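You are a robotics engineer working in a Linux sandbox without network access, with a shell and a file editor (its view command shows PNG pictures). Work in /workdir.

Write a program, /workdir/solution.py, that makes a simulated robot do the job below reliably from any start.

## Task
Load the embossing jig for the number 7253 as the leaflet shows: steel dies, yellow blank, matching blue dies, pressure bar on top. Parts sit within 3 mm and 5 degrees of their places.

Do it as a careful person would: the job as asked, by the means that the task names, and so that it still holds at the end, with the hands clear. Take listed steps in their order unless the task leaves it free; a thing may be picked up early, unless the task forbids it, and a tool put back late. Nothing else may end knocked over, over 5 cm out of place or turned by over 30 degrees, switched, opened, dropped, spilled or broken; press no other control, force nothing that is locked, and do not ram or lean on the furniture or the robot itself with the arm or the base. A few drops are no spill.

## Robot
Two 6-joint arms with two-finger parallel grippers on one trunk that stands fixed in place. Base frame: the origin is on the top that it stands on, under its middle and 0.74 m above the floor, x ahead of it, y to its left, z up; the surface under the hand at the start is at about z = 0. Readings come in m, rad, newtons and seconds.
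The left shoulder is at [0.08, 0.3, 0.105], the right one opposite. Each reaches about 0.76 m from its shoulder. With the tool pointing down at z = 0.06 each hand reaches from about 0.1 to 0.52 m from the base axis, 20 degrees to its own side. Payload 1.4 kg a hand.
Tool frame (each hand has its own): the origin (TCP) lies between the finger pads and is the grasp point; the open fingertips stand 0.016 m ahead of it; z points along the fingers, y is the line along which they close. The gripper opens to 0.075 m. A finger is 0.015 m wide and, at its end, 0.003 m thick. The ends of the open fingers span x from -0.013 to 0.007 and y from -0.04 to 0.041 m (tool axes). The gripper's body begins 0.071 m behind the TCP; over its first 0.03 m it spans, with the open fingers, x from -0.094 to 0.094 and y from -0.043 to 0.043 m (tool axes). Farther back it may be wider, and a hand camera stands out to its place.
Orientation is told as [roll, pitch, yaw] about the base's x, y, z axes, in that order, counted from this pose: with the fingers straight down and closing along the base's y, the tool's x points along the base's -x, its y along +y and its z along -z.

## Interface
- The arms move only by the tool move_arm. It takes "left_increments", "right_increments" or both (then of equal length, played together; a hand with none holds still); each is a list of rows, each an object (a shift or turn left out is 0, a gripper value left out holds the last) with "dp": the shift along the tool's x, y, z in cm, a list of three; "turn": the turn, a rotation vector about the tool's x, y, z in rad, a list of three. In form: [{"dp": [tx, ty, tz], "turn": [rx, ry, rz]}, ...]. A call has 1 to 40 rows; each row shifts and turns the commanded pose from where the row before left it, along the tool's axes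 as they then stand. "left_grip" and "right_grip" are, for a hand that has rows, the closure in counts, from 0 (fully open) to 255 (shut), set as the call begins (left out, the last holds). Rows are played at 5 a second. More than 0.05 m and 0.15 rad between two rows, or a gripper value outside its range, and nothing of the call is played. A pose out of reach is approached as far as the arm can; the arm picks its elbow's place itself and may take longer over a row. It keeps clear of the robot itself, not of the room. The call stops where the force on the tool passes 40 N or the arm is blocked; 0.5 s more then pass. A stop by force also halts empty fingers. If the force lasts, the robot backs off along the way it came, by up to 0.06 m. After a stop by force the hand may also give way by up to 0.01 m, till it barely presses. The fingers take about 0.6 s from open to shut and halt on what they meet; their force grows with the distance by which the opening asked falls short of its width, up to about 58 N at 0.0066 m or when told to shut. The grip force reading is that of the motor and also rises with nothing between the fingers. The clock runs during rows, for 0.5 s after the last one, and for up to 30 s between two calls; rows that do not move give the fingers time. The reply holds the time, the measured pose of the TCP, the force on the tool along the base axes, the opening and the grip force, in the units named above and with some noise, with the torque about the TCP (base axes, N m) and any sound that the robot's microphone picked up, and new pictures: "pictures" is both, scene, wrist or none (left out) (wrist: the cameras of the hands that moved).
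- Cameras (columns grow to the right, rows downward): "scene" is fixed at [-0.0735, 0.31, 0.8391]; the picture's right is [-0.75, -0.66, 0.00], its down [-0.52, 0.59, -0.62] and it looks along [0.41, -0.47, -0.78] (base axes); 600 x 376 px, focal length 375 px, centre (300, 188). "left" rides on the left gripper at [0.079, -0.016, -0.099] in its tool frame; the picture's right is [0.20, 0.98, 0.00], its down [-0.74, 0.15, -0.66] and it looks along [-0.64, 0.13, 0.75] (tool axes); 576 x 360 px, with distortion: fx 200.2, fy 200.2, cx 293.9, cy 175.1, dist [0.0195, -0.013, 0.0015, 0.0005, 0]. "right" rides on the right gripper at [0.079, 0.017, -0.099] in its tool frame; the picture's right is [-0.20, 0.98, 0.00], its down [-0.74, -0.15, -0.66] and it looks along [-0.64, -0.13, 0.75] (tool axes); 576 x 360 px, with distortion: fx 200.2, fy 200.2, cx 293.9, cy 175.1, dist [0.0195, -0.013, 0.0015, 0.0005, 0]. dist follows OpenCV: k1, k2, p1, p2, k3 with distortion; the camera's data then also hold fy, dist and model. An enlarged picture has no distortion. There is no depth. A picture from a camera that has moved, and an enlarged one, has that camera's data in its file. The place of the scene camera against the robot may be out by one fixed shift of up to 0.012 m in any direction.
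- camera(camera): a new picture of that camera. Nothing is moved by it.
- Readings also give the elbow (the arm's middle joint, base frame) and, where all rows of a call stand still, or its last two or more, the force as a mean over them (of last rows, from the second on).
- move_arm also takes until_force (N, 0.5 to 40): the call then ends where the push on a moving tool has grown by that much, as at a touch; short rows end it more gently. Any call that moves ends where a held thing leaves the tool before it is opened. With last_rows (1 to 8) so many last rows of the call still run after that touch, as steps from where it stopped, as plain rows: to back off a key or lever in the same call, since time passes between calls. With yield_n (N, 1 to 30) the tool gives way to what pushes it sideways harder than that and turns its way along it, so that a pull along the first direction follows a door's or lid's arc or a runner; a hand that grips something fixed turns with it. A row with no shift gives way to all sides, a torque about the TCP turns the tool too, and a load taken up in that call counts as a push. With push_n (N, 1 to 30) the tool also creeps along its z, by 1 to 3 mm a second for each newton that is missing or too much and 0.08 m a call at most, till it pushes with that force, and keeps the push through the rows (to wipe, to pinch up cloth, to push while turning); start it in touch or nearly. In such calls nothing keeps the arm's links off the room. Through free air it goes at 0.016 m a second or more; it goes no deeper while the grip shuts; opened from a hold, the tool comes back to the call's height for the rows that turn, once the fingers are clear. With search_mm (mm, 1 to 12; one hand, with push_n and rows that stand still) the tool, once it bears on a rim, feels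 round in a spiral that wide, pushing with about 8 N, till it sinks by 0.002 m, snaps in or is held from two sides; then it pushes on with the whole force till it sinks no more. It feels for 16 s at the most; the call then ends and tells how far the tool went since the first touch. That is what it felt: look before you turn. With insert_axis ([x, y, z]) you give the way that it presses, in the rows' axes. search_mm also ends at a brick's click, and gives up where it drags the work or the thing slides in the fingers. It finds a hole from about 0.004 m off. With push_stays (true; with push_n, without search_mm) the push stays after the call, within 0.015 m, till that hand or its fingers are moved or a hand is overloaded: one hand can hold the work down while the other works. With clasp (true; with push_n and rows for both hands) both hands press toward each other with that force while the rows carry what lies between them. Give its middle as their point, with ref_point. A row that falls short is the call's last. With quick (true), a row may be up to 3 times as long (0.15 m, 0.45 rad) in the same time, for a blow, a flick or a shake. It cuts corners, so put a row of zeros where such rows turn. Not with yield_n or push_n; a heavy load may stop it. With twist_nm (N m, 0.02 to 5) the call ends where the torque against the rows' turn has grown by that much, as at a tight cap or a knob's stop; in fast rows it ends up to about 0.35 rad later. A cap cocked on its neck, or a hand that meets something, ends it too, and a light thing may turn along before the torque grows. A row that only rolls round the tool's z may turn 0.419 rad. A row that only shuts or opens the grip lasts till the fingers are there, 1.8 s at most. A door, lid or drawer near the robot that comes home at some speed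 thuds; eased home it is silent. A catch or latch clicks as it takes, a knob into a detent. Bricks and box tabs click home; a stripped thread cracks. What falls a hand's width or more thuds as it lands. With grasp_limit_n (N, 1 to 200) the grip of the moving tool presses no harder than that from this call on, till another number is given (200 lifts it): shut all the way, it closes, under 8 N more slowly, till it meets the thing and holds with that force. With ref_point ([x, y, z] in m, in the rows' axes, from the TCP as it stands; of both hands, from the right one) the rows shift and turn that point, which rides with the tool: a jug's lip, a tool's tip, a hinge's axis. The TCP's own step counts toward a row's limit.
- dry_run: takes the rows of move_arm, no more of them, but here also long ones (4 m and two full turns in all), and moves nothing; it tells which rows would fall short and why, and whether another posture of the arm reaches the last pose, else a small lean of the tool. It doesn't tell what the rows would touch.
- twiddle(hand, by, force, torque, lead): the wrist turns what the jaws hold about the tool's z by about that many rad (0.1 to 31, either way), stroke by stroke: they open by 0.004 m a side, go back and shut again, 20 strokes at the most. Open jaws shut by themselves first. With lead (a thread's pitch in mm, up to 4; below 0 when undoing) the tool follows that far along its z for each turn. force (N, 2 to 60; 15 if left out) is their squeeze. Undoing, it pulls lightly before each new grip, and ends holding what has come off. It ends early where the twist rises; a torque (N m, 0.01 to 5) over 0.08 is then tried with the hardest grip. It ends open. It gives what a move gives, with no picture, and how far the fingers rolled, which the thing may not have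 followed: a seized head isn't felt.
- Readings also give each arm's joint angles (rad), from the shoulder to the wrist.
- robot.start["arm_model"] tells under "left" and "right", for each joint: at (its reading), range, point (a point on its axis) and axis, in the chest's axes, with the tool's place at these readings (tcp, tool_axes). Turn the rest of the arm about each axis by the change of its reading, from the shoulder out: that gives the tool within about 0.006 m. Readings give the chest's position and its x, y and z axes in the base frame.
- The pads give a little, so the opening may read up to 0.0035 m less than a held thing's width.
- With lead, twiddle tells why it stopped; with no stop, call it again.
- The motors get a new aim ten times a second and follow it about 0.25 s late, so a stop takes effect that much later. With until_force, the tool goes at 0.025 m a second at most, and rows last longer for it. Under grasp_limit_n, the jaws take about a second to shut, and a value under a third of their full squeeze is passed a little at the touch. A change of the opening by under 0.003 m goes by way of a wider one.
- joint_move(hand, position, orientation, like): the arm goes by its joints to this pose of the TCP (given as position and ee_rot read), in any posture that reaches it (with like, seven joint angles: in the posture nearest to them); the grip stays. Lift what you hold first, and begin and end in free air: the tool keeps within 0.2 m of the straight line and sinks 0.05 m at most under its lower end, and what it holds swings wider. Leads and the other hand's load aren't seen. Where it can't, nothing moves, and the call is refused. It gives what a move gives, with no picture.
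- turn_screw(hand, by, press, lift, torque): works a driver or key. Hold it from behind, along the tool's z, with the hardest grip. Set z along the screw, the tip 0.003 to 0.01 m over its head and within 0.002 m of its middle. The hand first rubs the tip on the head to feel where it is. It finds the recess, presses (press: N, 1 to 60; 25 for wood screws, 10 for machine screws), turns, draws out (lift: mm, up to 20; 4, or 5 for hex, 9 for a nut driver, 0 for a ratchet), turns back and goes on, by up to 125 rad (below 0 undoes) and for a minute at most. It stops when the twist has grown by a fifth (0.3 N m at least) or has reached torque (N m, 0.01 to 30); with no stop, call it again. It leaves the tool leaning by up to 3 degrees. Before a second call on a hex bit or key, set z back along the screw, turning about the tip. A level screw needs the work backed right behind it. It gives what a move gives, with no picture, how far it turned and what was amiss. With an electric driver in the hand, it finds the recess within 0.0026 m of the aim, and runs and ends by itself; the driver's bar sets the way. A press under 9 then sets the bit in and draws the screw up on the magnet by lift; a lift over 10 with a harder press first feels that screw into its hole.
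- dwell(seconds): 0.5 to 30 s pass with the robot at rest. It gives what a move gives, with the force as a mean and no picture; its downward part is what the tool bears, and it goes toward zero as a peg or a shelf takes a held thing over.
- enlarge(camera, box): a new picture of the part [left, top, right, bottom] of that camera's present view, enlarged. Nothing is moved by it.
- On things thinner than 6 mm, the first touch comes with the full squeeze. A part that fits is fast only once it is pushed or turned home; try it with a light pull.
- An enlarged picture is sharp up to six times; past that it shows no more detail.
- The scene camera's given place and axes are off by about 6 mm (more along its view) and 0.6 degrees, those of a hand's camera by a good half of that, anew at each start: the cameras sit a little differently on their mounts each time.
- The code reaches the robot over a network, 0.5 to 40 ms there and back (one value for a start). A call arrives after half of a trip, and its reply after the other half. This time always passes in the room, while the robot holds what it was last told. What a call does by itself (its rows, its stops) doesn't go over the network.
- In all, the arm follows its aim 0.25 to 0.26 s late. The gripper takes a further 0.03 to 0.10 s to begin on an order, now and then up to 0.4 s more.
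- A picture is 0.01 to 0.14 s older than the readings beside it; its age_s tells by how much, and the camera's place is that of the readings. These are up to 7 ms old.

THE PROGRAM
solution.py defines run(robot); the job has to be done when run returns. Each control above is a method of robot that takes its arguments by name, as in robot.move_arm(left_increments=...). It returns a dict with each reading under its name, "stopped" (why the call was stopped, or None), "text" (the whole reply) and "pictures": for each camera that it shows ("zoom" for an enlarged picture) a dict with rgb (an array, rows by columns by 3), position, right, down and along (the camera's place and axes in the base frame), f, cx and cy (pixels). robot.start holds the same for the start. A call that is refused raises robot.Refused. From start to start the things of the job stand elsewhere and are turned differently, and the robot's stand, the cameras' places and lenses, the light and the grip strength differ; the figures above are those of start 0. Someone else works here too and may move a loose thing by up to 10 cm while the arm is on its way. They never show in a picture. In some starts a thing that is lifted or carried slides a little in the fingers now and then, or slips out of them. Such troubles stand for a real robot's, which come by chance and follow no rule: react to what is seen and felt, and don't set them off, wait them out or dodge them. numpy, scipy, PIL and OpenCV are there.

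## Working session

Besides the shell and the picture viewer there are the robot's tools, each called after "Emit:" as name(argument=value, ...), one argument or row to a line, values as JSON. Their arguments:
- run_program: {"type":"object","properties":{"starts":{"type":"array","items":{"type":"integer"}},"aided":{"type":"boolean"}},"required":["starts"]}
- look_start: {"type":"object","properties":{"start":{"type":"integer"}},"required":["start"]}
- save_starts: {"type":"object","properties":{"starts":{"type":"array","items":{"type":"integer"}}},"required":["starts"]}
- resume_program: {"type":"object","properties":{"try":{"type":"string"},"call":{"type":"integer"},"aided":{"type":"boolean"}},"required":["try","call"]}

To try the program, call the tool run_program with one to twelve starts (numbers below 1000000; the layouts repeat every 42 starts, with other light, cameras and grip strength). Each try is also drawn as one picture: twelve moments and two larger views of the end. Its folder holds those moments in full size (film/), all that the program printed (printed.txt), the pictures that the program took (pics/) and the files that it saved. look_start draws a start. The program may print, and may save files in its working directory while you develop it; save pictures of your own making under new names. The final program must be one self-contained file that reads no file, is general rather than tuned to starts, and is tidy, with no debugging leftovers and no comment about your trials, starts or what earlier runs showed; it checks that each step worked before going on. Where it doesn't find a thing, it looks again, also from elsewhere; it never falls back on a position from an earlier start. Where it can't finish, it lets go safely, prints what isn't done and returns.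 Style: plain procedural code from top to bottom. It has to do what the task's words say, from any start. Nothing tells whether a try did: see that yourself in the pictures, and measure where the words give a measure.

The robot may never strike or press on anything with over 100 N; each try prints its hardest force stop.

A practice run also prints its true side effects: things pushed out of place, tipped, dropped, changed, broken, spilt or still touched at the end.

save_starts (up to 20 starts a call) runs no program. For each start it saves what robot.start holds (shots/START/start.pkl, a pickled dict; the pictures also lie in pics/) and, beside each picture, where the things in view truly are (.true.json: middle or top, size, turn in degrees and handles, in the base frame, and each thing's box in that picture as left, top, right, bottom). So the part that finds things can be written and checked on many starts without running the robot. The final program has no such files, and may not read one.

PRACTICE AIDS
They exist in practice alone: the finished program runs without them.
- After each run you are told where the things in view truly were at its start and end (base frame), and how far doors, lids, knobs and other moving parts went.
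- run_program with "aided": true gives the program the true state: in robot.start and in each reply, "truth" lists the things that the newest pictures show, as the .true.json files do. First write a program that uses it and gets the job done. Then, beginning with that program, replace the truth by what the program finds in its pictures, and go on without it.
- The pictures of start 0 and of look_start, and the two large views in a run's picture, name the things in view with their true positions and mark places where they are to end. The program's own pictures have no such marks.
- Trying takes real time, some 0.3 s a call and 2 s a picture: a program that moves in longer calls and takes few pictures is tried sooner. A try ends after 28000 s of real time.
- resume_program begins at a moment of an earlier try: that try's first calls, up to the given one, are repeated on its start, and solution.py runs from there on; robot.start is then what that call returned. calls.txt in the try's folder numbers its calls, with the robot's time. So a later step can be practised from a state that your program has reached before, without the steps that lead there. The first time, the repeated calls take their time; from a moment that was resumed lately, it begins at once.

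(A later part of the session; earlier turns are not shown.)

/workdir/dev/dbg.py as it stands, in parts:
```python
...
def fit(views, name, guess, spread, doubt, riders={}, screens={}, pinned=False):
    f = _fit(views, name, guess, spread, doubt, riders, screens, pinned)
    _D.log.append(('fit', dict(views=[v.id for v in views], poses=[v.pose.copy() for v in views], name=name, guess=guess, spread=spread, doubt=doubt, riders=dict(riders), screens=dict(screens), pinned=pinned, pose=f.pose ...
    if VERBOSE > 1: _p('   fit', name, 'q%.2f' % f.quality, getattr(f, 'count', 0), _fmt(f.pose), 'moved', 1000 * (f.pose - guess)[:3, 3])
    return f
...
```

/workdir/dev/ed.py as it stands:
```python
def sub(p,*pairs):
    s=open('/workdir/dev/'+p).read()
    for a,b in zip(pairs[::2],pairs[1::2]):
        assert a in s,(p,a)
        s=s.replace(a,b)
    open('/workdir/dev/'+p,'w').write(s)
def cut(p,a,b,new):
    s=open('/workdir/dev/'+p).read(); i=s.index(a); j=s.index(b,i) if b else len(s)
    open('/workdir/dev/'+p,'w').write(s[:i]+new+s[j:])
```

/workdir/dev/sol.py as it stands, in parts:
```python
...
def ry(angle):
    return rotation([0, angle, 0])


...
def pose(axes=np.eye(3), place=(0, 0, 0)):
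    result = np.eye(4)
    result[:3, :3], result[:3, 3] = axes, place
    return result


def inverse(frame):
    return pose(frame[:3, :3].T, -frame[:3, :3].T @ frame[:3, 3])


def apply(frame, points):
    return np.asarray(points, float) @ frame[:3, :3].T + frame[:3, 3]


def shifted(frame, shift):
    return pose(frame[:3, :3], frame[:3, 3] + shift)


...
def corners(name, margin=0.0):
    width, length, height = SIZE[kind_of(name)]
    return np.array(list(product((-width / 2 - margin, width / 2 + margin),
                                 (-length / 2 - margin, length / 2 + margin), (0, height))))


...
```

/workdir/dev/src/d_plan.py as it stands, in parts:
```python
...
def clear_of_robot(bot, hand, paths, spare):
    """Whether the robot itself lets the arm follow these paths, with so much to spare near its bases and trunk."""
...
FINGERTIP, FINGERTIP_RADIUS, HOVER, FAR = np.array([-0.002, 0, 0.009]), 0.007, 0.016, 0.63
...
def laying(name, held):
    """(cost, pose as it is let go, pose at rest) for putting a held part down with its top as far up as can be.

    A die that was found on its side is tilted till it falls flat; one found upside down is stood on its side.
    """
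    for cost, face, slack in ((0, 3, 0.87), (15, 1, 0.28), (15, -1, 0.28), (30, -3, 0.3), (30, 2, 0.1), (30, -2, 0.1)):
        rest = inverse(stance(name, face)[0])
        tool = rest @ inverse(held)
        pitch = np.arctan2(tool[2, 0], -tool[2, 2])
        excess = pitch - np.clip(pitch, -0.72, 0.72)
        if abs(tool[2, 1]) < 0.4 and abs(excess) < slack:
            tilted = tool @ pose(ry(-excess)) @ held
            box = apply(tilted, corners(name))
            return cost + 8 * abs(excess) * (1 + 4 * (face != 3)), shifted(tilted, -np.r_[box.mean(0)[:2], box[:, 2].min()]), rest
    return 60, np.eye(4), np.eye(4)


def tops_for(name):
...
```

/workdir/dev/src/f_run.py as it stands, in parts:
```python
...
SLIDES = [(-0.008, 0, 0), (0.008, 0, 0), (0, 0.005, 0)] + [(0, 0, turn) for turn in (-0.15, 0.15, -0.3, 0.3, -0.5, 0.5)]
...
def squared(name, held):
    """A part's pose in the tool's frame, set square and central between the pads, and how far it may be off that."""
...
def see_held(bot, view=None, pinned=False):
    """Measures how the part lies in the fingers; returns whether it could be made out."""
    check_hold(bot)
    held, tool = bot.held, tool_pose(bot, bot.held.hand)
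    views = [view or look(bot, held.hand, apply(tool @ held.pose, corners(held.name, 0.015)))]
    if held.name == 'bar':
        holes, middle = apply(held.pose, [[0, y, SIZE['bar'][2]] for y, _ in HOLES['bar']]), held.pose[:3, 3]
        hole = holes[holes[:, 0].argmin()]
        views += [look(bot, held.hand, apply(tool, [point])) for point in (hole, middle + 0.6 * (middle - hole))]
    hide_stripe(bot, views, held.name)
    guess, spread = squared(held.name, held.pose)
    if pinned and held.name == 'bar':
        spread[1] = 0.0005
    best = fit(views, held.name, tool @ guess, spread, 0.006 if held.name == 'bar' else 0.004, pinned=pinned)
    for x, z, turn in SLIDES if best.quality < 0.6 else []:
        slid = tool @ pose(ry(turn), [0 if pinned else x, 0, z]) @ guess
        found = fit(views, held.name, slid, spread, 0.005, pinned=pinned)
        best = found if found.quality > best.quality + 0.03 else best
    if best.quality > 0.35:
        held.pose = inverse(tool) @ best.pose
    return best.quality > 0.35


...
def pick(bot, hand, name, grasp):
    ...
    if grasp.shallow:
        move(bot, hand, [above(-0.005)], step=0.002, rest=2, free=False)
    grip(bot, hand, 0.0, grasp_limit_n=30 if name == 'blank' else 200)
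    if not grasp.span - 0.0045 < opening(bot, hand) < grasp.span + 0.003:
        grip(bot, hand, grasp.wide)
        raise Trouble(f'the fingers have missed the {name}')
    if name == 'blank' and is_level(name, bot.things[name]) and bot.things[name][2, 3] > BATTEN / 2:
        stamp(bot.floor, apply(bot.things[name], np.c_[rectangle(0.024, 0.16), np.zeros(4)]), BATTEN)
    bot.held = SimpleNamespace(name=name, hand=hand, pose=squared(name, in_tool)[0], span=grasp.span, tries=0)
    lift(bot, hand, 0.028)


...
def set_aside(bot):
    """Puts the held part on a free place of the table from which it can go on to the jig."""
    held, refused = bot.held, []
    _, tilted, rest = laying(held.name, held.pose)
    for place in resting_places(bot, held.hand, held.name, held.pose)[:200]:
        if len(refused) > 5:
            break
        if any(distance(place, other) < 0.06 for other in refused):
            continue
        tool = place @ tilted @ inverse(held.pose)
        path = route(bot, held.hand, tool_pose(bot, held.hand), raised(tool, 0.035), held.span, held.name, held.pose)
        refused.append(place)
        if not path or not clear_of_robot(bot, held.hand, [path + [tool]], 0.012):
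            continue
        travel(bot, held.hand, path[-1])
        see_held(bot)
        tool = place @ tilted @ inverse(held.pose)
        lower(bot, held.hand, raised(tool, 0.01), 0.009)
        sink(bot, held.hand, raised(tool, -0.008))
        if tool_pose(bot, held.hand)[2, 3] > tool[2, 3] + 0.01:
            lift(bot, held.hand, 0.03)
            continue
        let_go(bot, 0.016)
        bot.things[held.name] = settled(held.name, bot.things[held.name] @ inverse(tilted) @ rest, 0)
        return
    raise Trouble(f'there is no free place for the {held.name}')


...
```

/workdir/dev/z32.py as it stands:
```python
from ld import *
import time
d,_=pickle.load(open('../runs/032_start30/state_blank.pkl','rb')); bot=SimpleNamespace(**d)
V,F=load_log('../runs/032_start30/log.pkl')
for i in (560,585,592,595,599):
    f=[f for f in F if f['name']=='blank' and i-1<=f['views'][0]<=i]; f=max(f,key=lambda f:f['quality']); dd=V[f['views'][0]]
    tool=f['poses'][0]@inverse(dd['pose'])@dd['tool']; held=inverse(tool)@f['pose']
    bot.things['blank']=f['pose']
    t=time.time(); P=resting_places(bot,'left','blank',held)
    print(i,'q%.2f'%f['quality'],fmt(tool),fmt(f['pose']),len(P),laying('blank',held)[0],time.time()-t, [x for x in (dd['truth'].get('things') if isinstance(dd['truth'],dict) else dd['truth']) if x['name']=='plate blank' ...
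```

View /workdir/dev/o1.png

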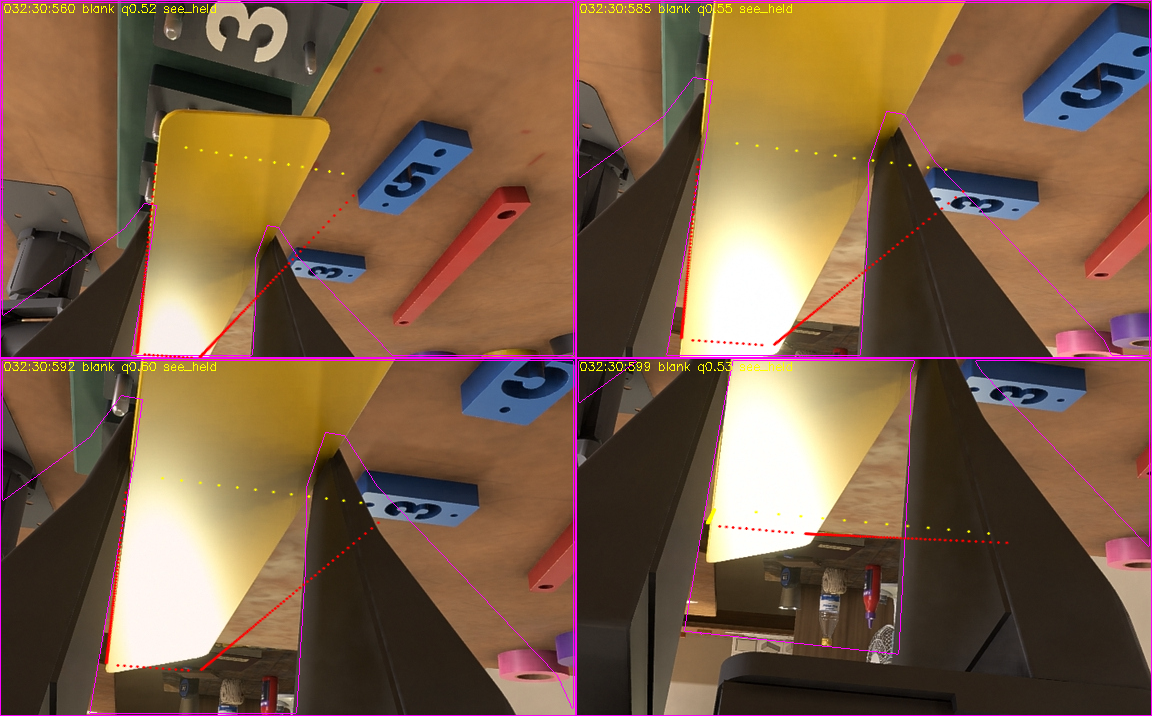

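View /workdir/runs/032_start30/floor.png

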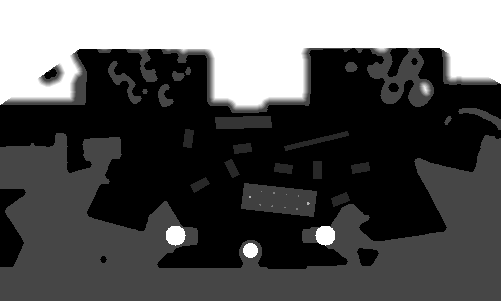

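```bash
cd /workdir/dev; python - <<'EOF'
from ed import *
cut('src/f_run.py', "    for x, z, turn in SLIDES if best.quality < 0.6 else []:", "    if best.quality > 0.35:\n        held.pose", '''    others = [held.gripped] * int(best.quality < 0.75 and not (pinned and held.name == 'bar'))
    others += [pose(ry(turn), [0 if pinned else x, 0, z]) @ guess for x, z, turn in SLIDES if best.quality < 0.6]
    for other in others:
        found = fit(views, held.name, tool @ other, spread, 0.005, pinned=pinned)
        best = found if found.quality > best.quality + 0.03 else best
''')
sub('src/f_run.py', '''    bot.held = SimpleNamespace(name=name, hand=hand, pose=squared(name, in_tool)[0], span=grasp.span, tries=0)
''', '''    gripped = squared(name, in_tool)[0]
    bot.held = SimpleNamespace(name=name, hand=hand, pose=gripped, gripped=gripped, span=grasp.span, tries=0)
''', '''        if not path or not clear_of_robot(bot, held.hand, [path + [tool]], 0.012):
''', '''        if not path or not clear_of_robot(bot, held.hand, [path + [tool]], 0.012 - 0.006 * max(held.tries - 4, 0)):
''')
cut('src/d_plan.py', "            box = apply(tilted, corners(name))\n", "    return 60, np.eye(4), np.eye(4)", '''            box = apply(tilted, corners(name))
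            tips = apply(tilted @ inverse(held), [FINGERTIP + [0, y, 0] for y in (-0.025, 0.025)]) - FINGERTIP_RADIUS
            origin = np.r_[box.mean(0)[:2], min(box[:, 2].min(), tips[:, 2].min())]
            return cost + 8 * abs(excess) * (1 + 4 * (face != 3)), shifted(tilted, -origin), rest
''')
EOF
./build.sh dbg.py opt.py; python z32.py; grep -n "def laying" -A20 src/d_plan.py
```

```text
560 q0.52 [201.4 -69.1 118.9] r[23.3 -2. ] y85.0 [ 197.3 -118.   122.4] r[2.8 3.2] y-6.1 629 0.0 1.7416741847991943 [0.195, -0.126, 0.121]
585 q0.55 [203.6 -46.8 106.8] r[25.1 -3.4] y84.6 [ 197.4 -116.6  122.2] r[1.4 3.8] y-7.0 585 0.0 1.6308846473693848 [0.195, -0.104, 0.112]
592 q0.60 [207.5 -55.2 113.1] r[25.3 -2.4] y84.5 [ 199.3 -136.1  123.9] r[1.9 2.9] y-6.9 559 0.0 1.5682950019836426 [0.2, -0.113, 0.114]
595 q0.62 [207.5 -55.2 113.1] r[25.3 -2.4] y84.5 [ 198.6 -143.3  126.5] r[8.2 2. ] y-6.9 514 0.0 1.4680206775665283 [0.2, -0.113, 0.114]
599 q0.71 [207.5 -55.2 113.1] r[25.3 -2.4] y84.5 [ 199.8 -135.5  130.2] r[11.8  2. ] y-6.9 437 0.0 1.3564980030059814 [0.2, -0.113, 0.114]
248:def laying(name, held):
249-    """(cost, pose as it is let go, pose at rest) for putting a held part down with its top as far up as can be.
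250-
251-    A die that was found on its side is tilted till it falls flat; one found upside down is stood on its side.
252-    """
253-    for cost, face, slack in ((0, 3, 0.87), (15, 1, 0.28), (15, -1, 0.28), (30, -3, 0.3), (30, 2, 0.1), (30, -2, 0.1)):
254-        rest = inverse(stance(name, face)[0])
255-        tool = rest @ inverse(held)
256-        pitch = np.arctan2(tool[2, 0], -tool[2, 2])
257-        excess = pitch - np.clip(pitch, -0.72, 0.72)
258-        if abs(tool[2, 1]) < 0.4 and abs(excess) < slack:
259-            tilted = tool @ pose(ry(-excess)) @ held
260-            box = apply(tilted, corners(name))
261-            tips = apply(tilted @ inverse(held), [FINGERTIP + [0, y, 0] for y in (-0.025, 0.025)]) - FINGERTIP_RADIUS
262-            origin = np.r_[box.mean(0)[:2], min(box[:, 2].min(), tips[:, 2].min())]
263-            return cost + 8 * abs(excess) * (1 + 4 * (face != 3)), shifted(tilted, -origin), rest
264-    return 60, np.eye(4), np.eye(4)
265-
266-
267-def tops_for(name):
268-    """The heights at which a part passes the tops of posts or pins on its way down."""
```

Emit:
run_program(
  starts=[6,7,8,10,11,12,15,16,17,20,25,30],
  aided=true,
)

```text
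start 6: the program ran to its end; ended at 702 s after 629 calls; force stops 0; side effects: none; picture: runs/034_start6/film.png
truly, at the start (base frame, m): embossing jig middle [0.271, -0.083, 0.036], turned 154.0 degrees; plate blank middle [0.487, 0.033, 0.019], turned -92.0 degrees; pressure bar middle [0.512, -0.273, 0.007], turned -85.0 degrees; steel die middle [0.152, 0.178, 0.008], turned 163.0 degrees; steel die middle [0.347, 0.089, 0.008], turned -175.0 degrees; steel die middle [0.141, 0.089, 0.008], turned 46.0 degrees; steel die middle [0.298, 0.28, 0.008], turned 104.0 degrees; nylon die middle [0.204, -0.464, 0.007], turned 49.0 degrees; nylon die middle [0.349, -0.34, 0.007], turned -156.0 degrees; nylon die middle [0.421, -0.477, 0.007], turned -93.0 degrees; nylon die middle [0.259, -0.358, 0.007], turned 101.0 degrees; reflective tape roll middle [0.61, 0.33, 0.013], turned -180.0 degrees; reflective tape roll middle [0.62, 0.45, 0.013], turned -180.0 degrees; wooden batten middle [0.487, 0.033, 0.009], turned -92.0 degrees; printing screen middle [0.405, 0.59, 0.01], turned -87.0 degrees; embossing leaflet middle [0.674, -0.108, 0.133], turned -92.0 degrees
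truly, at the end (base frame, m): embossing jig middle [0.271, -0.083, 0.036], turned 154.0 degrees; plate blank middle [0.272, -0.083, 0.037], turned -26.0 degrees; pressure bar middle [0.271, -0.083, 0.059], turned -26.0 degrees; steel die middle [0.338, -0.116, 0.029], turned 154.0 degrees; steel die middle [0.294, -0.094, 0.029], turned 154.0 degrees; steel die middle [0.249, -0.072, 0.029], turned 154.0 degrees; steel die middle [0.204, -0.05, 0.029], turned 154.0 degrees; nylon die middle [0.338, -0.116, 0.045], turned 154.0 degrees; nylon die middle [0.293, -0.094, 0.045], turned 154.0 degrees; nylon die middle [0.248, -0.072, 0.045], turned 154.0 degrees; nylon die middle [0.204, -0.05, 0.045], turned 154.0 degrees; printing screen middle [0.405, 0.59, 0.01], turned -87.0 degrees
[629] The jig is loaded.

start 7: the program ran to its end; ended at 784 s after 715 calls; force stops 0; side effects: none; picture: runs/034_start7/film.png
truly, at the start (base frame, m): embossing jig middle [0.239, -0.156, 0.036], turned -88.0 degrees; plate blank middle [0.463, 0.089, 0.019], turned -79.0 degrees; pressure bar middle [0.474, -0.305, 0.007], turned 111.0 degrees; steel die middle [0.369, -0.056, 0.008], turned -95.0 degrees; steel die middle [0.276, 0.293, 0.008], turned 9.0 degrees; steel die middle [0.363, -0.26, 0.008], turned -131.0 degrees; steel die middle [0.544, 0.015, 0.008], turned -12.0 degrees; nylon die middle [0.423, -0.517, 0.007], turned -110.0 degrees; nylon die middle [0.314, -0.378, 0.007], turned -161.0 degrees; nylon die middle [0.354, -0.123, 0.007], turned -78.0 degrees; nylon die middle [0.222, -0.409, 0.007], turned -28.0 degrees; reflective tape roll middle [0.61, 0.33, 0.013], turned -180.0 degrees; wooden batten middle [0.463,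 0.089, 0.009], turned -79.0 degrees; reflective tape roll middle [0.62, 0.45, 0.013], turned -180.0 degrees; printing screen middle [0.405, 0.59, 0.01], turned -87.0 degrees; embossing leaflet middle [0.679, -0.13, 0.133], turned -90.0 degrees
truly, at the end (base frame, m): embossing jig middle [0.239, -0.156, 0.036], turned -88.0 degrees; plate blank middle [0.238, -0.157, 0.037], turned -88.0 degrees; pressure bar middle [0.239, -0.156, 0.059], turned -88.0 degrees; steel die middle [0.237, -0.081, 0.029], turned -89.0 degrees; steel die middle [0.238, -0.131, 0.029], turned -89.0 degrees; steel die middle [0.24, -0.181, 0.029], turned -88.0 degrees; steel die middle [0.241, -0.231, 0.029], turned -88.0 degrees; nylon die middle [0.237, -0.081, 0.045], turned -88.0 degrees; nylon die middle [0.238, -0.131, 0.045], turned -88.0 degrees; nylon die middle [0.24, -0.181, 0.045], turned -88.0 degrees; nylon die middle [0.241, -0.231, 0.045], turned -88.0 degrees; printing screen middle [0.405, 0.59, 0.01], turned -87.0 degrees
[112] The right arm was stopped: stopped in row 12 (right hand): the held thing left the tool; the commanded pose is now the measured one.
[113] The steel 7 has slipped out of the fingers.
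[189] The left arm was stopped: stopped in row 10 (left hand): the held thing left the tool; the commanded pose is now the measured one.
[190] The steel 2 has slipped out of the fingers.
[624] The right arm was stopped: stopped in row 9 (right hand): the held thing left the tool; the commanded pose is now the measured one.
[625] The bar has slipped out of the fingers.
[715] The jig is loaded.

start 8: the program ran to its end; ended at 833 s after 711 calls; force stops 0; side effects: none; picture: runs/034_start8/film.png
truly, at the start (base frame, m): embossing jig middle [0.345, -0.13, 0.036], turned -90.0 degrees; plate blank middle [0.469, 0.04, 0.019], turned -77.0 degrees; pressure bar middle [0.265, -0.529, 0.007], turned 26.0 degrees; steel die middle [0.494, 0.26, 0.008], turned -67.0 degrees; steel die middle [0.149, 0.044, 0.008], turned 83.0 degrees; steel die middle [0.314, 0.127, 0.008], turned 125.0 degrees; steel die middle [0.484, -0.09, 0.008], turned -104.0 degrees; nylon die middle [0.4, -0.325, 0.007], turned -118.0 degrees; nylon die middle [0.239, -0.408, 0.007], turned 96.0 degrees; nylon die middle [0.219, -0.197, 0.007], turned 87.0 degrees; nylon die middle [0.453, -0.416, 0.007], turned 147.0 degrees; reflective tape roll middle [0.61, 0.33, 0.013], turned -180.0 degrees; wooden batten middle [0.469, 0.04, 0.009], turned -77.0 degrees; reflective tape roll middle [0.62, 0.45, 0.013], turned -180.0 degrees; printing screen middle [0.405, 0.59, 0.01], turned -87.0 degrees; embossing leaflet middle [0.64, -0.077, 0.133], turned -89.0 degrees
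truly, at the end (base frame, m): embossing jig middle [0.345, -0.13, 0.036], turned -90.0 degrees; plate blank middle [0.344, -0.131, 0.037], turned -90.0 degrees; pressure bar middle [0.345, -0.13, 0.059], turned 90.0 degrees; steel die middle [0.345, -0.055, 0.029], turned -90.0 degrees; steel die middle [0.345, -0.105, 0.029], turned -90.0 degrees; steel die middle [0.345, -0.155, 0.029], turned -90.0 degrees; steel die middle [0.345, -0.205, 0.029], turned -90.0 degrees; nylon die middle [0.345, -0.055, 0.045], turned -90.0 degrees; nylon die middle [0.345, -0.105, 0.045], turned -90.0 degrees; nylon die middle [0.345, -0.155, 0.045], turned -90.0 degrees; nylon die middle [0.345, -0.205, 0.045], turned -90.0 degrees; printing screen middle [0.405, 0.59, 0.01], turned -87.0 degrees
[711] The jig is loaded.

start 10: the program ran to its end; ended at 708 s after 667 calls; force stops 0; side effects: none; picture: runs/034_start10/film.png
truly, at the start (base frame, m): embossing jig middle [0.301, 0.243, 0.036], turned 73.0 degrees; plate blank middle [0.539, 0.086, 0.019], turned -132.0 degrees; pressure bar middle [0.261, -0.113, 0.007], turned 41.0 degrees; steel die middle [0.492, 0.393, 0.008], turned 133.0 degrees; steel die middle [0.529, 0.228, 0.008], turned -59.0 degrees; steel die middle [0.356, 0.497, 0.008], turned 120.0 degrees; steel die middle [0.688, 0.311, 0.008], turned 76.0 degrees; nylon die middle [0.408, 0.088, 0.007], turned 47.0 degrees; nylon die middle [0.135, 0.09, 0.007], turned 60.0 degrees; nylon die middle [0.119, -0.14, 0.007], turned 104.0 degrees; nylon die middle [0.214, 0.006, 0.007], turned 107.0 degrees; reflective tape roll middle [0.255, -0.339, 0.013], turned 135.0 degrees; reflective tape roll middle [0.361, -0.375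, 0.013], turned 135.0 degrees; reflective tape roll middle [0.449, -0.315, 0.013], turned 135.0 degrees; reflective tape roll middle [0.269, -0.453, 0.013], turned 135.0 degrees; reflective tape roll middle [0.17, -0.41, 0.013], turned 135.0 degrees
truly, at the end (base frame, m): embossing jig middle [0.301, 0.243, 0.036], turned 73.0 degrees; plate blank middle [0.301, 0.243, 0.037], turned -106.0 degrees; pressure bar middle [0.3, 0.242, 0.059], turned -107.0 degrees; steel die middle [0.279, 0.171, 0.029], turned 73.0 degrees; steel die middle [0.293, 0.218, 0.029], turned 73.0 degrees; steel die middle [0.308, 0.266, 0.029], turned 73.0 degrees; steel die middle [0.322, 0.314, 0.029], turned 73.0 degrees; nylon die middle [0.279, 0.171, 0.045], turned 73.0 degrees; nylon die middle [0.294, 0.219, 0.045], turned 73.0 degrees; nylon die middle [0.308, 0.266, 0.045], turned 74.0 degrees; nylon die middle [0.322, 0.314, 0.045], turned 73.0 degrees; reflective tape roll middle [0.17, -0.41, 0.013], turned 135.0 degrees; reflective tape roll middle [0.269, -0.453, 0.013], turned 135.0 degrees; reflective tape roll middle [0.255, -0.339, 0.013], turned 135.0 degrees; reflective tape roll middle [0.361, -0.375, 0.013], turned 135.0 degrees; reflective tape roll middle [0.449, -0.315, 0.013], turned 135.0 degrees
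[505] The blue 5 has been moved.
[526] The left arm has no clear way.
[528] The left arm has no clear way.
[567] The left arm was stopped: stopped in row 8 (left hand): the held thing left the tool; the commanded pose is now the measured one.
[568] The blue 3 has slipped out of the fingers.
[667] The jig is loaded.

start 11: the program ran to its end; ended at 967 s after 809 calls; force stops 0; side effects: none; picture: runs/034_start11/film.png
truly, at the start (base frame, m): embossing jig middle [0.457, 0.219, 0.036], turned 48.0 degrees; plate blank middle [0.515, 0.126, 0.019], turned -139.0 degrees; pressure bar middle [0.308, -0.045, 0.007], turned -102.0 degrees; steel die middle [0.252, 0.273, 0.008], turned -147.0 degrees; steel die middle [0.378, 0.299, 0.008], turned 129.0 degrees; steel die middle [0.732, 0.216, 0.008], turned 52.0 degrees; steel die middle [0.284, 0.395, 0.008], turned -32.0 degrees; nylon die middle [0.092, 0.078, 0.007], turned -32.0 degrees; nylon die middle [0.203, -0.216, 0.007], turned -115.0 degrees; nylon die middle [0.266, 0.095, 0.007], turned -86.0 degrees; nylon die middle [0.202, 0.039, 0.007], turned -114.0 degrees; reflective tape roll middle [0.255, -0.339, 0.013], turned 135.0 degrees; reflective tape roll middle [0.361, -0.375, 0.013], turned 135.0 degrees; reflective tape roll middle [0.449, -0.315, 0.013], turned 135.0 degrees; reflective tape roll middle [0.269, -0.453, 0.013], turned 135.0 degrees; reflective tape roll middle [0.17, -0.41, 0.013], turned 135.0 degrees
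truly, at the end (base frame, m): embossing jig middle [0.457, 0.219, 0.036], turned 48.0 degrees; plate blank middle [0.458, 0.219, 0.037], turned -132.0 degrees; pressure bar middle [0.457, 0.219, 0.059], turned 48.0 degrees; steel die middle [0.406, 0.163, 0.029], turned 48.0 degrees; steel die middle [0.44, 0.201, 0.029], turned 48.0 degrees; steel die middle [0.474, 0.238, 0.029], turned 48.0 degrees; steel die middle [0.507, 0.275, 0.029], turned 48.0 degrees; nylon die middle [0.407, 0.163, 0.045], turned 47.0 degrees; nylon die middle [0.44, 0.201, 0.045], turned 48.0 degrees; nylon die middle [0.474, 0.238, 0.045], turned 48.0 degrees; nylon die middle [0.507, 0.275, 0.045], turned 48.0 degrees; reflective tape roll middle [0.17, -0.41, 0.013], turned 135.0 degrees; reflective tape roll middle [0.269, -0.453, 0.013], turned 135.0 degrees; reflective tape roll middle [0.255, -0.339, 0.013], turned 135.0 degrees; reflective tape roll middle [0.361, -0.375, 0.013], turned 135.0 degrees; reflective tape roll middle [0.449, -0.315, 0.013], turned 135.0 degrees
[790] The bar does not sit in its place.
[809] The jig is loaded.

start 12: the program ran to its end; ended at 759 s after 657 calls; force stops 0; side effects: none; picture: runs/034_start12/film.png
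truly, at the start (base frame, m): embossing jig middle [0.345, -0.03, 0.036], turned -90.0 degrees; plate blank middle [0.494, 0.077, 0.019], turned -90.0 degrees; pressure bar middle [0.481, -0.385, 0.007], turned 126.0 degrees; steel die middle [0.406, 0.2, 0.008], turned 104.0 degrees; steel die middle [0.432, 0.347, 0.008], turned -95.0 degrees; steel die middle [0.187, 0.097, 0.008], turned 128.0 degrees; steel die middle [0.213, 0.252, 0.008], turned -52.0 degrees; nylon die middle [0.344, -0.258, 0.007], turned -81.0 degrees; nylon die middle [0.269, -0.341, 0.007], turned -107.0 degrees; nylon die middle [0.474, -0.101, 0.007], turned 17.0 degrees; nylon die middle [0.229, -0.127, 0.007], turned 135.0 degrees; wooden batten middle [0.494, 0.077, 0.009], turned -90.0 degrees; reflective tape roll middle [0.61, 0.43, 0.013], turned -180.0 degrees; reflective tape roll middle [0.62, -0.46, 0.013], turned 180.0 degrees; reflective tape roll middle [0.71, 0.38, 0.013], turned 180.0 degrees; reflective tape roll middle [0.62, 0.55, 0.013], turned -180.0 degrees
truly, at the end (base frame, m): embossing jig middle [0.345, -0.03, 0.036], turned -90.0 degrees; plate blank middle [0.344, -0.031, 0.037], turned -90.0 degrees; pressure bar middle [0.345, -0.03, 0.059], turned -90.0 degrees; steel die middle [0.345, 0.045, 0.029], turned -90.0 degrees; steel die middle [0.345, -0.005, 0.029], turned -90.0 degrees; steel die middle [0.345, -0.055, 0.029], turned -90.0 degrees; steel die middle [0.345, -0.105, 0.029], turned -90.0 degrees; nylon die middle [0.345, 0.045, 0.045], turned -90.0 degrees; nylon die middle [0.345, -0.005, 0.045], turned -90.0 degrees; nylon die middle [0.345, -0.055, 0.045], turned -90.0 degrees; nylon die middle [0.345, -0.105, 0.045], turned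 -90.0 degrees; printing screen middle [0.405, 0.69, 0.01], turned -87.0 degrees
[447] The blue 2 does not lie where it was seen.
[657] The jig is loaded.

start 15: the program ran to its end; ended at 567 s after 518 calls; force stops 0; side effects: none; picture: runs/034_start15/film.png
truly, at the start (base frame, m): embossing jig middle [0.289, -0.162, 0.036], turned -167.0 degrees; plate blank middle [0.538, -0.055, 0.019], turned -88.0 degrees; pressure bar middle [0.467, -0.254, 0.007], turned -90.0 degrees; steel die middle [0.364, 0.197, 0.008], turned -34.0 degrees; steel die middle [0.151, 0.117, 0.008], turned 124.0 degrees; steel die middle [0.198, 0.007, 0.008], turned 32.0 degrees; steel die middle [0.398, -0.028, 0.008], turned 76.0 degrees; nylon die middle [0.52, -0.33, 0.007], turned 164.0 degrees; nylon die middle [0.299, -0.425, 0.007], turned 106.0 degrees; nylon die middle [0.386, -0.52, 0.007], turned -158.0 degrees; nylon die middle [0.332, -0.331, 0.007], turned -140.0 degrees; reflective tape roll middle [0.61, 0.33, 0.013], turned -180.0 degrees; reflective tape roll middle [0.62, 0.45, 0.013], turned -180.0 degrees; wooden batten middle [0.538, -0.055, 0.009], turned -88.0 degrees; printing screen middle [0.405, 0.59, 0.01], turned -87.0 degrees; embossing leaflet middle [0.679, -0.13, 0.133], turned -90.0 degrees
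truly, at the end (base frame, m): embossing jig middle [0.289, -0.162, 0.036], turned -167.0 degrees; plate blank middle [0.29, -0.162, 0.037], turned -167.0 degrees; pressure bar middle [0.289, -0.162, 0.059], turned -166.0 degrees; steel die middle [0.362, -0.145, 0.029], turned -166.0 degrees; steel die middle [0.313, -0.156, 0.029], turned -167.0 degrees; steel die middle [0.265, -0.168, 0.029], turned -167.0 degrees; steel die middle [0.216, -0.18, 0.029], turned -167.0 degrees; nylon die middle [0.362, -0.144, 0.045], turned -166.0 degrees; nylon die middle [0.313, -0.156, 0.045], turned -166.0 degrees; nylon die middle [0.265, -0.168, 0.045], turned -166.0 degrees; nylon die middle [0.216, -0.18, 0.045], turned -166.0 degrees; printing screen middle [0.405, 0.59, 0.01], turned -87.0 degrees
[518] The jig is loaded.

start 16: the program ran to its end; ended at 671 s after 616 calls; force stops 0; side effects: none; picture: runs/034_start16/film.png
truly, at the start (base frame, m): embossing jig middle [0.336, -0.131, 0.036], turned -45.0 degrees; plate blank middle [0.325, 0.1, 0.019], turned -41.0 degrees; pressure bar middle [0.539, -0.101, 0.007], turned -40.0 degrees; steel die middle [0.188, 0.213, 0.008], turned 12.0 degrees; steel die middle [0.174, 0.013, 0.008], turned -49.0 degrees; steel die middle [0.1, 0.046, 0.008], turned 81.0 degrees; steel die middle [0.361, -0.033, 0.008], turned -129.0 degrees; nylon die middle [0.373, -0.311, 0.007], turned 63.0 degrees; nylon die middle [0.269, -0.303, 0.007], turned -151.0 degrees; nylon die middle [0.569, -0.246, 0.007], turned 93.0 degrees; nylon die middle [0.394, -0.438, 0.007], turned -12.0 degrees; reflective tape roll middle [0.198, 0.382, 0.013], turned -135.0 degrees; reflective tape roll middle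 [0.304, 0.417, 0.013], turned -135.0 degrees; embossing leaflet middle [0.531, 0.114, 0.133], turned -46.0 degrees; reflective tape roll middle [0.226, 0.509, 0.013], turned -135.0 degrees; reflective tape roll middle [0.12, 0.474, 0.013], turned -135.0 degrees
truly, at the end (base frame, m): embossing jig middle [0.336, -0.131, 0.036], turned -45.0 degrees; plate blank middle [0.336, -0.132, 0.037], turned 135.0 degrees; pressure bar middle [0.336, -0.131, 0.059], turned -45.0 degrees; steel die middle [0.283, -0.078, 0.029], turned -44.0 degrees; steel die middle [0.318, -0.113, 0.029], turned -45.0 degrees; steel die middle [0.354, -0.148, 0.029], turned -45.0 degrees; steel die middle [0.389, -0.184, 0.029], turned -45.0 degrees; nylon die middle [0.283, -0.078, 0.045], turned -45.0 degrees; nylon die middle [0.318, -0.113, 0.045], turned -45.0 degrees; nylon die middle [0.354, -0.148, 0.045], turned -45.0 degrees; nylon die middle [0.389, -0.184, 0.045], turned -45.0 degrees; reflective tape roll middle [0.12, 0.474, 0.013], turned -135.0 degrees; reflective tape roll middle [0.198, 0.382, 0.013], turned -135.0 degrees; reflective tape roll middle [0.226, 0.509, 0.013], turned -135.0 degrees; reflective tape roll middle [0.304, 0.417, 0.013], turned -135.0 degrees; wooden batten middle [0.325, 0.1, 0.009], turned -41.0 degrees
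[616] The jig is loaded.

start 17: the program ran to its end; ended at 867 s after 766 calls; force stops 0; side effects: none; picture: runs/034_start17/film.png
truly, at the start (base frame, m): embossing jig middle [0.339, 0.276, 0.036], turned 118.0 degrees; plate blank middle [0.601, 0.192, 0.019], turned -115.0 degrees; pressure bar middle [0.328, -0.123, 0.007], turned -147.0 degrees; steel die middle [0.519, 0.382, 0.008], turned 135.0 degrees; steel die middle [0.437, 0.458, 0.008], turned 126.0 degrees; steel die middle [0.528, 0.304, 0.008], turned -57.0 degrees; steel die middle [0.64, 0.381, 0.008], turned 14.0 degrees; nylon die middle [0.221, 0.135, 0.007], turned 100.0 degrees; nylon die middle [0.207, -0.07, 0.007], turned 142.0 degrees; nylon die middle [0.266, 0.062, 0.007], turned -66.0 degrees; nylon die middle [0.076, 0.121, 0.007], turned -135.0 degrees; reflective tape roll middle [0.255, -0.339, 0.013], turned 135.0 degrees; reflective tape roll middle [0.361, -0.375, 0.013], turned 135.0 degrees; reflective tape roll middle [0.449, -0.315, 0.013], turned 135.0 degrees; reflective tape roll middle [0.269, -0.453, 0.013], turned 135.0 degrees; reflective tape roll middle [0.17, -0.41, 0.013], turned 135.0 degrees
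truly, at the end (base frame, m): embossing jig middle [0.339, 0.276, 0.036], turned 118.0 degrees; plate blank middle [0.34, 0.277, 0.037], turned 118.0 degrees; pressure bar middle [0.34, 0.275, 0.059], turned -62.0 degrees; steel die middle [0.374, 0.209, 0.029], turned 118.0 degrees; steel die middle [0.351, 0.253, 0.029], turned 118.0 degrees; steel die middle [0.328, 0.298, 0.029], turned 118.0 degrees; steel die middle [0.304, 0.342, 0.029], turned 118.0 degrees; nylon die middle [0.374, 0.21, 0.045], turned 118.0 degrees; nylon die middle [0.351, 0.254, 0.045], turned 118.0 degrees; nylon die middle [0.328, 0.298, 0.045], turned 118.0 degrees; nylon die middle [0.304, 0.342, 0.045], turned 118.0 degrees; reflective tape roll middle [0.17, -0.41, 0.013], turned 135.0 degrees; reflective tape roll middle [0.269, -0.453, 0.013], turned 135.0 degrees; reflective tape roll middle [0.255, -0.339, 0.013], turned 135.0 degrees; reflective tape roll middle [0.361, -0.375, 0.013], turned 135.0 degrees; reflective tape roll middle [0.449, -0.315, 0.013], turned 135.0 degrees
[347] The fingers have missed the blank.
[766] The jig is loaded.

start 20: the program ran to its end; ended at 997 s after 829 calls; force stops 0; side effects: none; picture: runs/034_start20/film.png
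truly, at the start (base frame, m): embossing jig middle [0.345, -0.03, 0.036], turned -90.0 degrees; plate blank middle [0.485, 0.13, 0.019], turned -90.0 degrees; pressure bar middle [0.465, -0.186, 0.007], turned -105.0 degrees; steel die middle [0.194, 0.012, 0.008], turned -78.0 degrees; steel die middle [0.297, 0.264, 0.008], turned 40.0 degrees; steel die middle [0.43, 0.117, 0.008], turned -172.0 degrees; steel die middle [0.224, 0.368, 0.008], turned -111.0 degrees; nylon die middle [0.181, -0.276, 0.007], turned -113.0 degrees; nylon die middle [0.321, -0.452, 0.007], turned 0.0 degrees; nylon die middle [0.203, -0.117, 0.007], turned -161.0 degrees; nylon die middle [0.34, -0.308, 0.007], turned -150.0 degrees; wooden batten middle [0.485, 0.13, 0.009], turned -90.0 degrees; reflective tape roll middle [0.61, 0.43, 0.013], turned -180.0 degrees; reflective tape roll middle [0.62, -0.46, 0.013], turned 180.0 degrees; reflective tape roll middle [0.71, 0.38, 0.013], turned 180.0 degrees; reflective tape roll middle [0.62, 0.55, 0.013], turned -180.0 degrees
truly, at the end (base frame, m): embossing jig middle [0.345, -0.03, 0.036], turned -90.0 degrees; plate blank middle [0.346, -0.031, 0.037], turned -90.0 degrees; pressure bar middle [0.345, -0.03, 0.059], turned -90.0 degrees; steel die middle [0.345, 0.045, 0.029], turned -90.0 degrees; steel die middle [0.345, -0.005, 0.029], turned -90.0 degrees; steel die middle [0.345, -0.055, 0.029], turned -90.0 degrees; nylon die middle [0.345, 0.045, 0.045], turned -90.0 degrees; nylon die middle [0.345, -0.005, 0.045], turned -90.0 degrees; nylon die middle [0.345, -0.055, 0.045], turned -90.0 degrees; nylon die middle [0.345, -0.105, 0.045], turned -90.0 degrees; printing screen middle [0.405, 0.69, 0.01], turned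 -87.0 degrees
[222] The left arm was stopped: stopped in row 7 (left hand): the held thing left the tool; the commanded pose is now the measured one.
[223] The steel 5 has slipped out of the fingers.
[244] The left arm was stopped: stopped in row 8 (left hand): the held thing left the tool; the commanded pose is now the measured one.
[245] The steel 5 has slipped out of the fingers.
[675] The blue 5 has been moved.
[829] The jig is loaded.

start 25: the program ran to its end; ended at 892 s after 805 calls; force stops 0; side effects: none; picture: runs/034_start25/film.png
truly, at the start (base frame, m): embossing jig middle [0.345, -0.03, 0.036], turned -90.0 degrees; plate blank middle [0.517, 0.068, 0.019], turned -87.0 degrees; pressure bar middle [0.513, -0.227, 0.007], turned -106.0 degrees; steel die middle [0.463, 0.281, 0.008], turned -106.0 degrees; steel die middle [0.436, 0.079, 0.008], turned -166.0 degrees; steel die middle [0.196, 0.286, 0.008], turned 10.0 degrees; steel die middle [0.18, 0.056, 0.008], turned 176.0 degrees; nylon die middle [0.221, -0.252, 0.007], turned 139.0 degrees; nylon die middle [0.17, -0.074, 0.007], turned -115.0 degrees; nylon die middle [0.144, -0.342, 0.007], turned 8.0 degrees; nylon die middle [0.333, -0.366, 0.007], turned 37.0 degrees; reflective tape roll middle [0.61, 0.43, 0.013], turned -180.0 degrees; wooden batten middle [0.517, 0.068, 0.009], turned -87.0 degrees; reflective tape roll middle [0.62, -0.46, 0.013], turned 180.0 degrees; reflective tape roll middle [0.71, 0.38, 0.013], turned 180.0 degrees; reflective tape roll middle [0.62, 0.55, 0.013], turned -180.0 degrees
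truly, at the end (base frame, m): embossing jig middle [0.345, -0.03, 0.036], turned -90.0 degrees; plate blank middle [0.345, -0.031, 0.037], turned -90.0 degrees; pressure bar middle [0.345, -0.03, 0.059], turned -90.0 degrees; steel die middle [0.345, 0.045, 0.029], turned -90.0 degrees; steel die middle [0.345, -0.005, 0.029], turned -90.0 degrees; steel die middle [0.345, -0.055, 0.029], turned -90.0 degrees; steel die middle [0.345, -0.105, 0.029], turned -90.0 degrees; nylon die middle [0.345, 0.045, 0.045], turned -90.0 degrees; nylon die middle [0.345, -0.005, 0.045], turned -90.0 degrees; nylon die middle [0.345, -0.055, 0.045], turned -90.0 degrees; nylon die middle [0.345, -0.105, 0.045], turned -90.0 degrees; printing screen middle [0.405, 0.69, 0.01], turned -87.0 degrees
[805] The jig is loaded.

start 30: the program ran to its end; ended at 751 s after 606 calls; force stops 0; side effects: none; picture: runs/034_start30/film.png
truly, at the start (base frame, m): embossing jig middle [0.196, -0.115, 0.036], turned 83.0 degrees; plate blank middle [0.517, 0.03, 0.019], turned -89.0 degrees; pressure bar middle [0.437, -0.266, 0.007], turned -76.0 degrees; steel die middle [0.329, 0.073, 0.008], turned -61.0 degrees; steel die middle [0.263, 0.202, 0.008], turned 30.0 degrees; steel die middle [0.41, 0.03, 0.008], turned -172.0 degrees; steel die middle [0.451, 0.248, 0.008], turned -97.0 degrees; nylon die middle [0.329, -0.441, 0.007], turned -172.0 degrees; nylon die middle [0.204, -0.36, 0.007], turned -159.0 degrees; nylon die middle [0.327, -0.133, 0.007], turned -6.0 degrees; nylon die middle [0.322, -0.268, 0.007], turned 87.0 degrees; reflective tape roll middle [0.61, 0.33, 0.013], turned -180.0 degrees; wooden batten middle [0.517, 0.03, 0.009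], turned -89.0 degrees; printing screen middle [0.405, 0.59, 0.01], turned -87.0 degrees; reflective tape roll middle [0.71, 0.28, 0.013], turned 180.0 degrees; reflective tape roll middle [0.72, 0.4, 0.013], turned -180.0 degrees
truly, at the end (base frame, m): embossing jig middle [0.196, -0.115, 0.036], turned 83.0 degrees; plate blank middle [0.195, -0.116, 0.037], turned -97.0 degrees; pressure bar middle [0.196, -0.115, 0.059], turned 83.0 degrees; steel die middle [0.187, -0.189, 0.029], turned 83.0 degrees; steel die middle [0.193, -0.14, 0.029], turned 83.0 degrees; steel die middle [0.199, -0.09, 0.029], turned 83.0 degrees; steel die middle [0.205, -0.041, 0.029], turned 83.0 degrees; nylon die middle [0.187, -0.189, 0.045], turned 83.0 degrees; nylon die middle [0.193, -0.14, 0.045], turned 83.0 degrees; nylon die middle [0.199, -0.09, 0.045], turned 83.0 degrees; nylon die middle [0.205, -0.041, 0.045], turned 83.0 degrees; printing screen middle [0.405, 0.59, 0.01], turned -87.0 degrees
[115] The steel 7 does not lie where it was seen.
[606] The jig is loaded.
```

```bash
cd /workdir/runs; grep "SEATED steel 3" -B3 034_start20/dbg.txt | cut -c1-200; echo; grep "LOAD bar" -A40 034_start11/dbg.txt | cut -c1-200 | grep -v sight; echo; grep "LOAD blank" -A18 034_start17/dbg.txt | cut -c1-200; grep -h "sound" 034_*/dbg.txt | cut -c1-200
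```

```text
[402  526]  both z [53.7 53.7] rel [-0.2  0.4 37.7] r[0.1 0.1] y0.1 q 0.91 0.98 Fz -2 in [-2.1 -0.3 18.1] TRUE[345 -105 z59 y-90 t0]
[408  533]  both z [40.2 40. ] rel [ 0.1 -0.6 24.1] r[0.2 0.3] y0.2 q 0.93 0.93 Fz -2 in [-1.4 -0.1 17.5] TRUE[345 -105 z44 y-90 t0]
[416  543]  both z [16.3 15.9] rel [0.2 0.5 0.1] r[0.5 0.3] y0.1 q 0.93 0.92 Fz -2 in [-2.1 -0.4 18.2] TRUE[345 -105 z21 y-90 t0]
[421  549] SEATED steel 3 [0.2 0.3 0.3] r[0.7 0. ] y-0.0 q0.98 jig [347.7 -30.1   5.2] r[-0.   0.1] y-89.6 TRUE[345 -30 z0 y-90 t0]

[728  983] === LOAD bar call 728
[729  984] GRASP bar left cost 0.4 span 18 z-axis [  0.   17.4 -98.5] at [306.4 -46.1   0. ] r[ 0. -0.] y166.6
[748 1004]  held [ 3.6  0.2 17.3] n [-16.  -0. -99.] True w17.6
[754 1019]  both z [75.9 77.7] rel [-1.8  0.8 29.8] r[-0.4  0.3] y-0.1 q 0.88 0.99 Fz -3 in [ 3.4  0.2 17.3] TRUE[456 221 z81 y48 t0]
[759 1023]  both z [67.5 68.6] rel [-2.6  1.6 21. ] r[-0.3  0.4] y0.2 q 0.90 0.99 Fz -4 in [ 3.3  0.2 17.3] TRUE[455 222 z73 y48 t0]
[764 1033]  both z [66.1 66.2] rel [-2.4  1.5 19.1] r[-0.   0.2] y0.2 q 0.89 1.00 Fz 0 in [ 3.3  0.2 17.2] TRUE[456 222 z71 y48 t0]
[773 1043]  both z [73.3 74.2] rel [-0.1 -0.2 26.8] r[-0.2  0.2] y-0.1 q 0.88 0.99 Fz -4 in [ 3.4  0.2 17.4] TRUE[456 219 z79 y48 t0]
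[780 1050]  both z [56.2 55.4] rel [0.7 0.1 8.8] r[ 0.2 -0. ] y-0.1 q 0.82 1.00 Fz -4 in [ 3.3  0.2 17.2] TRUE[457 219 z61 y48 t0]
[785 1057]  both z [39.9 48.4] rel [-0.3 -0.3 -2.8] r[-2.1 -0.1] y0.5 q 0.86 0.97 Fz -4 in [ 3.8  1.  20. ] TRUE[457 219 z52 y48 t0]
[790 1066] !! The bar does not sit in its place.
[795 1071]  NEAR scene bar none TRUE[457 219 z52 y48 t0] q0.13
[797 1073]  anchor left  [-0.3 -0.2  7.1] [ 0.  -1.  -0.  -0.  -0.2  0.1] travel
[802 1080]  NEAR left bar [458.7 216.3  46.2] r[-0.3  0.1] y137.2 tilt 0 TRUE[457 219 z52 y48 t0] q0.93
[803 1080] GRASP bar left cost 7.4 span 18 z-axis [ -0.  -17.4 -98.5] at [458.7 216.3  46.2] r[-0.3  0.1] y137.2
[807 1087] SEATED bar [-0.4  0.2 -0.6] r[-0.2 -0.2] y-0.0 q0.99 jig [458.2 218.7   4.1] r[0.1 0.4] y47.2 TRUE[457 219 z0 y48 t0]
[809 1092] !! The jig is loaded.
[809 1092] end

[330  416] === LOAD blank call 330
[331  417] GRASP blank left cost 4.2 span 45 z-axis [-20.5 -17.4 -96.3] at [603.5 189.6  18. ] r[-0. -0.] y154.7
[334  422]  sight [605.  195.2  18.9] r[-0.  0.] y155.2 TRUE[601 192 z18 y-115 t0] tool [ 15.  -47.6  82.1] q0.90
[335  423]  anchor left  [-0.3 -1.9 -5.6] [-0.2 -0.3  1.  -0.5  0.2 -0.1] travel
[337  424]  sight [604.5 195.6  19.5] r[-0.  0.] y155.2 TRUE[601 192 z18 y-115 t0] tool [  3.2 -50.8  44. ] q0.99
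[341  427]  sight [604.2 194.7  20.1] r[-0.  0.] y155.1 TRUE[601 192 z18 y-115 t0] tool [  2.1 -50.9  19.2] q1.00
[345  429]  sight [603.8 194.7  20.3] r[-0.  0.] y155.1 TRUE[601 192 z18 y-115 t0] tool [  2.  -51.    6.8] q1.00
[347  431] !! The fingers have missed the blank.
[349  433] GRASP blank left cost 4.4 span 45 z-axis [-20.5 -17.4 -96.3] at [603.8 194.7  20.3] r[-0.  0.] y155.1
[351  438]  sight [619.7 183.5  19.4] r[-0.  0.] y147.2 TRUE[617 183 z18 y-123 t0] tool [25.7 84.9 74. ] q0.93
[353  440]  sight [619.3 185.1  18.5] r[-0.  0.] y147.3 TRUE[617 183 z18 y-123 t0] tool [13.9 60.  50.6] q0.98
[355  441]  anchor left  [-0.1  0.9 -1.6] [ 0.   2.9 -5.9  3.2 -0.1 -0. ] lower
[360  445]  sight [619.4 187.3  16. ] r[-0.  0.] y147.3 TRUE[617 183 z18 y-123 t0] tool [-0.4 54.8 30.8] q1.00
[365  448]  sight [621.2 187.4  18.2] r[-0.  0.] y147.3 TRUE[617 183 z18 y-123 t0] tool [ 2.7 53.2  8.4] q1.00
[367  449]  sight [620.4 187.1  18.1] r[-0.  0.] y147.3 TRUE[617 183 z18 y-123 t0] tool [-0.4 52.2 11.6] q1.00
[370  451]  sight [620.5 186.8  18.1] r[-0.  0.] y147.2 TRUE[617 183 z18 y-123 t0] tool [ 2.7 53.3  2.3] q1.00
[373  455]  held [-52.5  -0.8  12.1] n [-18. -20. -96.] True w43.3
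[377  464]  both z [84.7 83.9] rel [-2.   0.2 56.2] r[  0.3 -10. ] y-0.0 q 0.92 0.99 Fz 1 in [-53.2  -0.9  12.5] TRUE[337 275 z88 y118 t11]
[383  469]  both z [75.1 76.8] rel [ 1.2  0.7 48.3] r[ -0.6 -11. ] y0.2 q 0.88 0.99 Fz 0 in [-53.2  -0.8  12.5] TRUE[339 277 z78 y118 t12]
```

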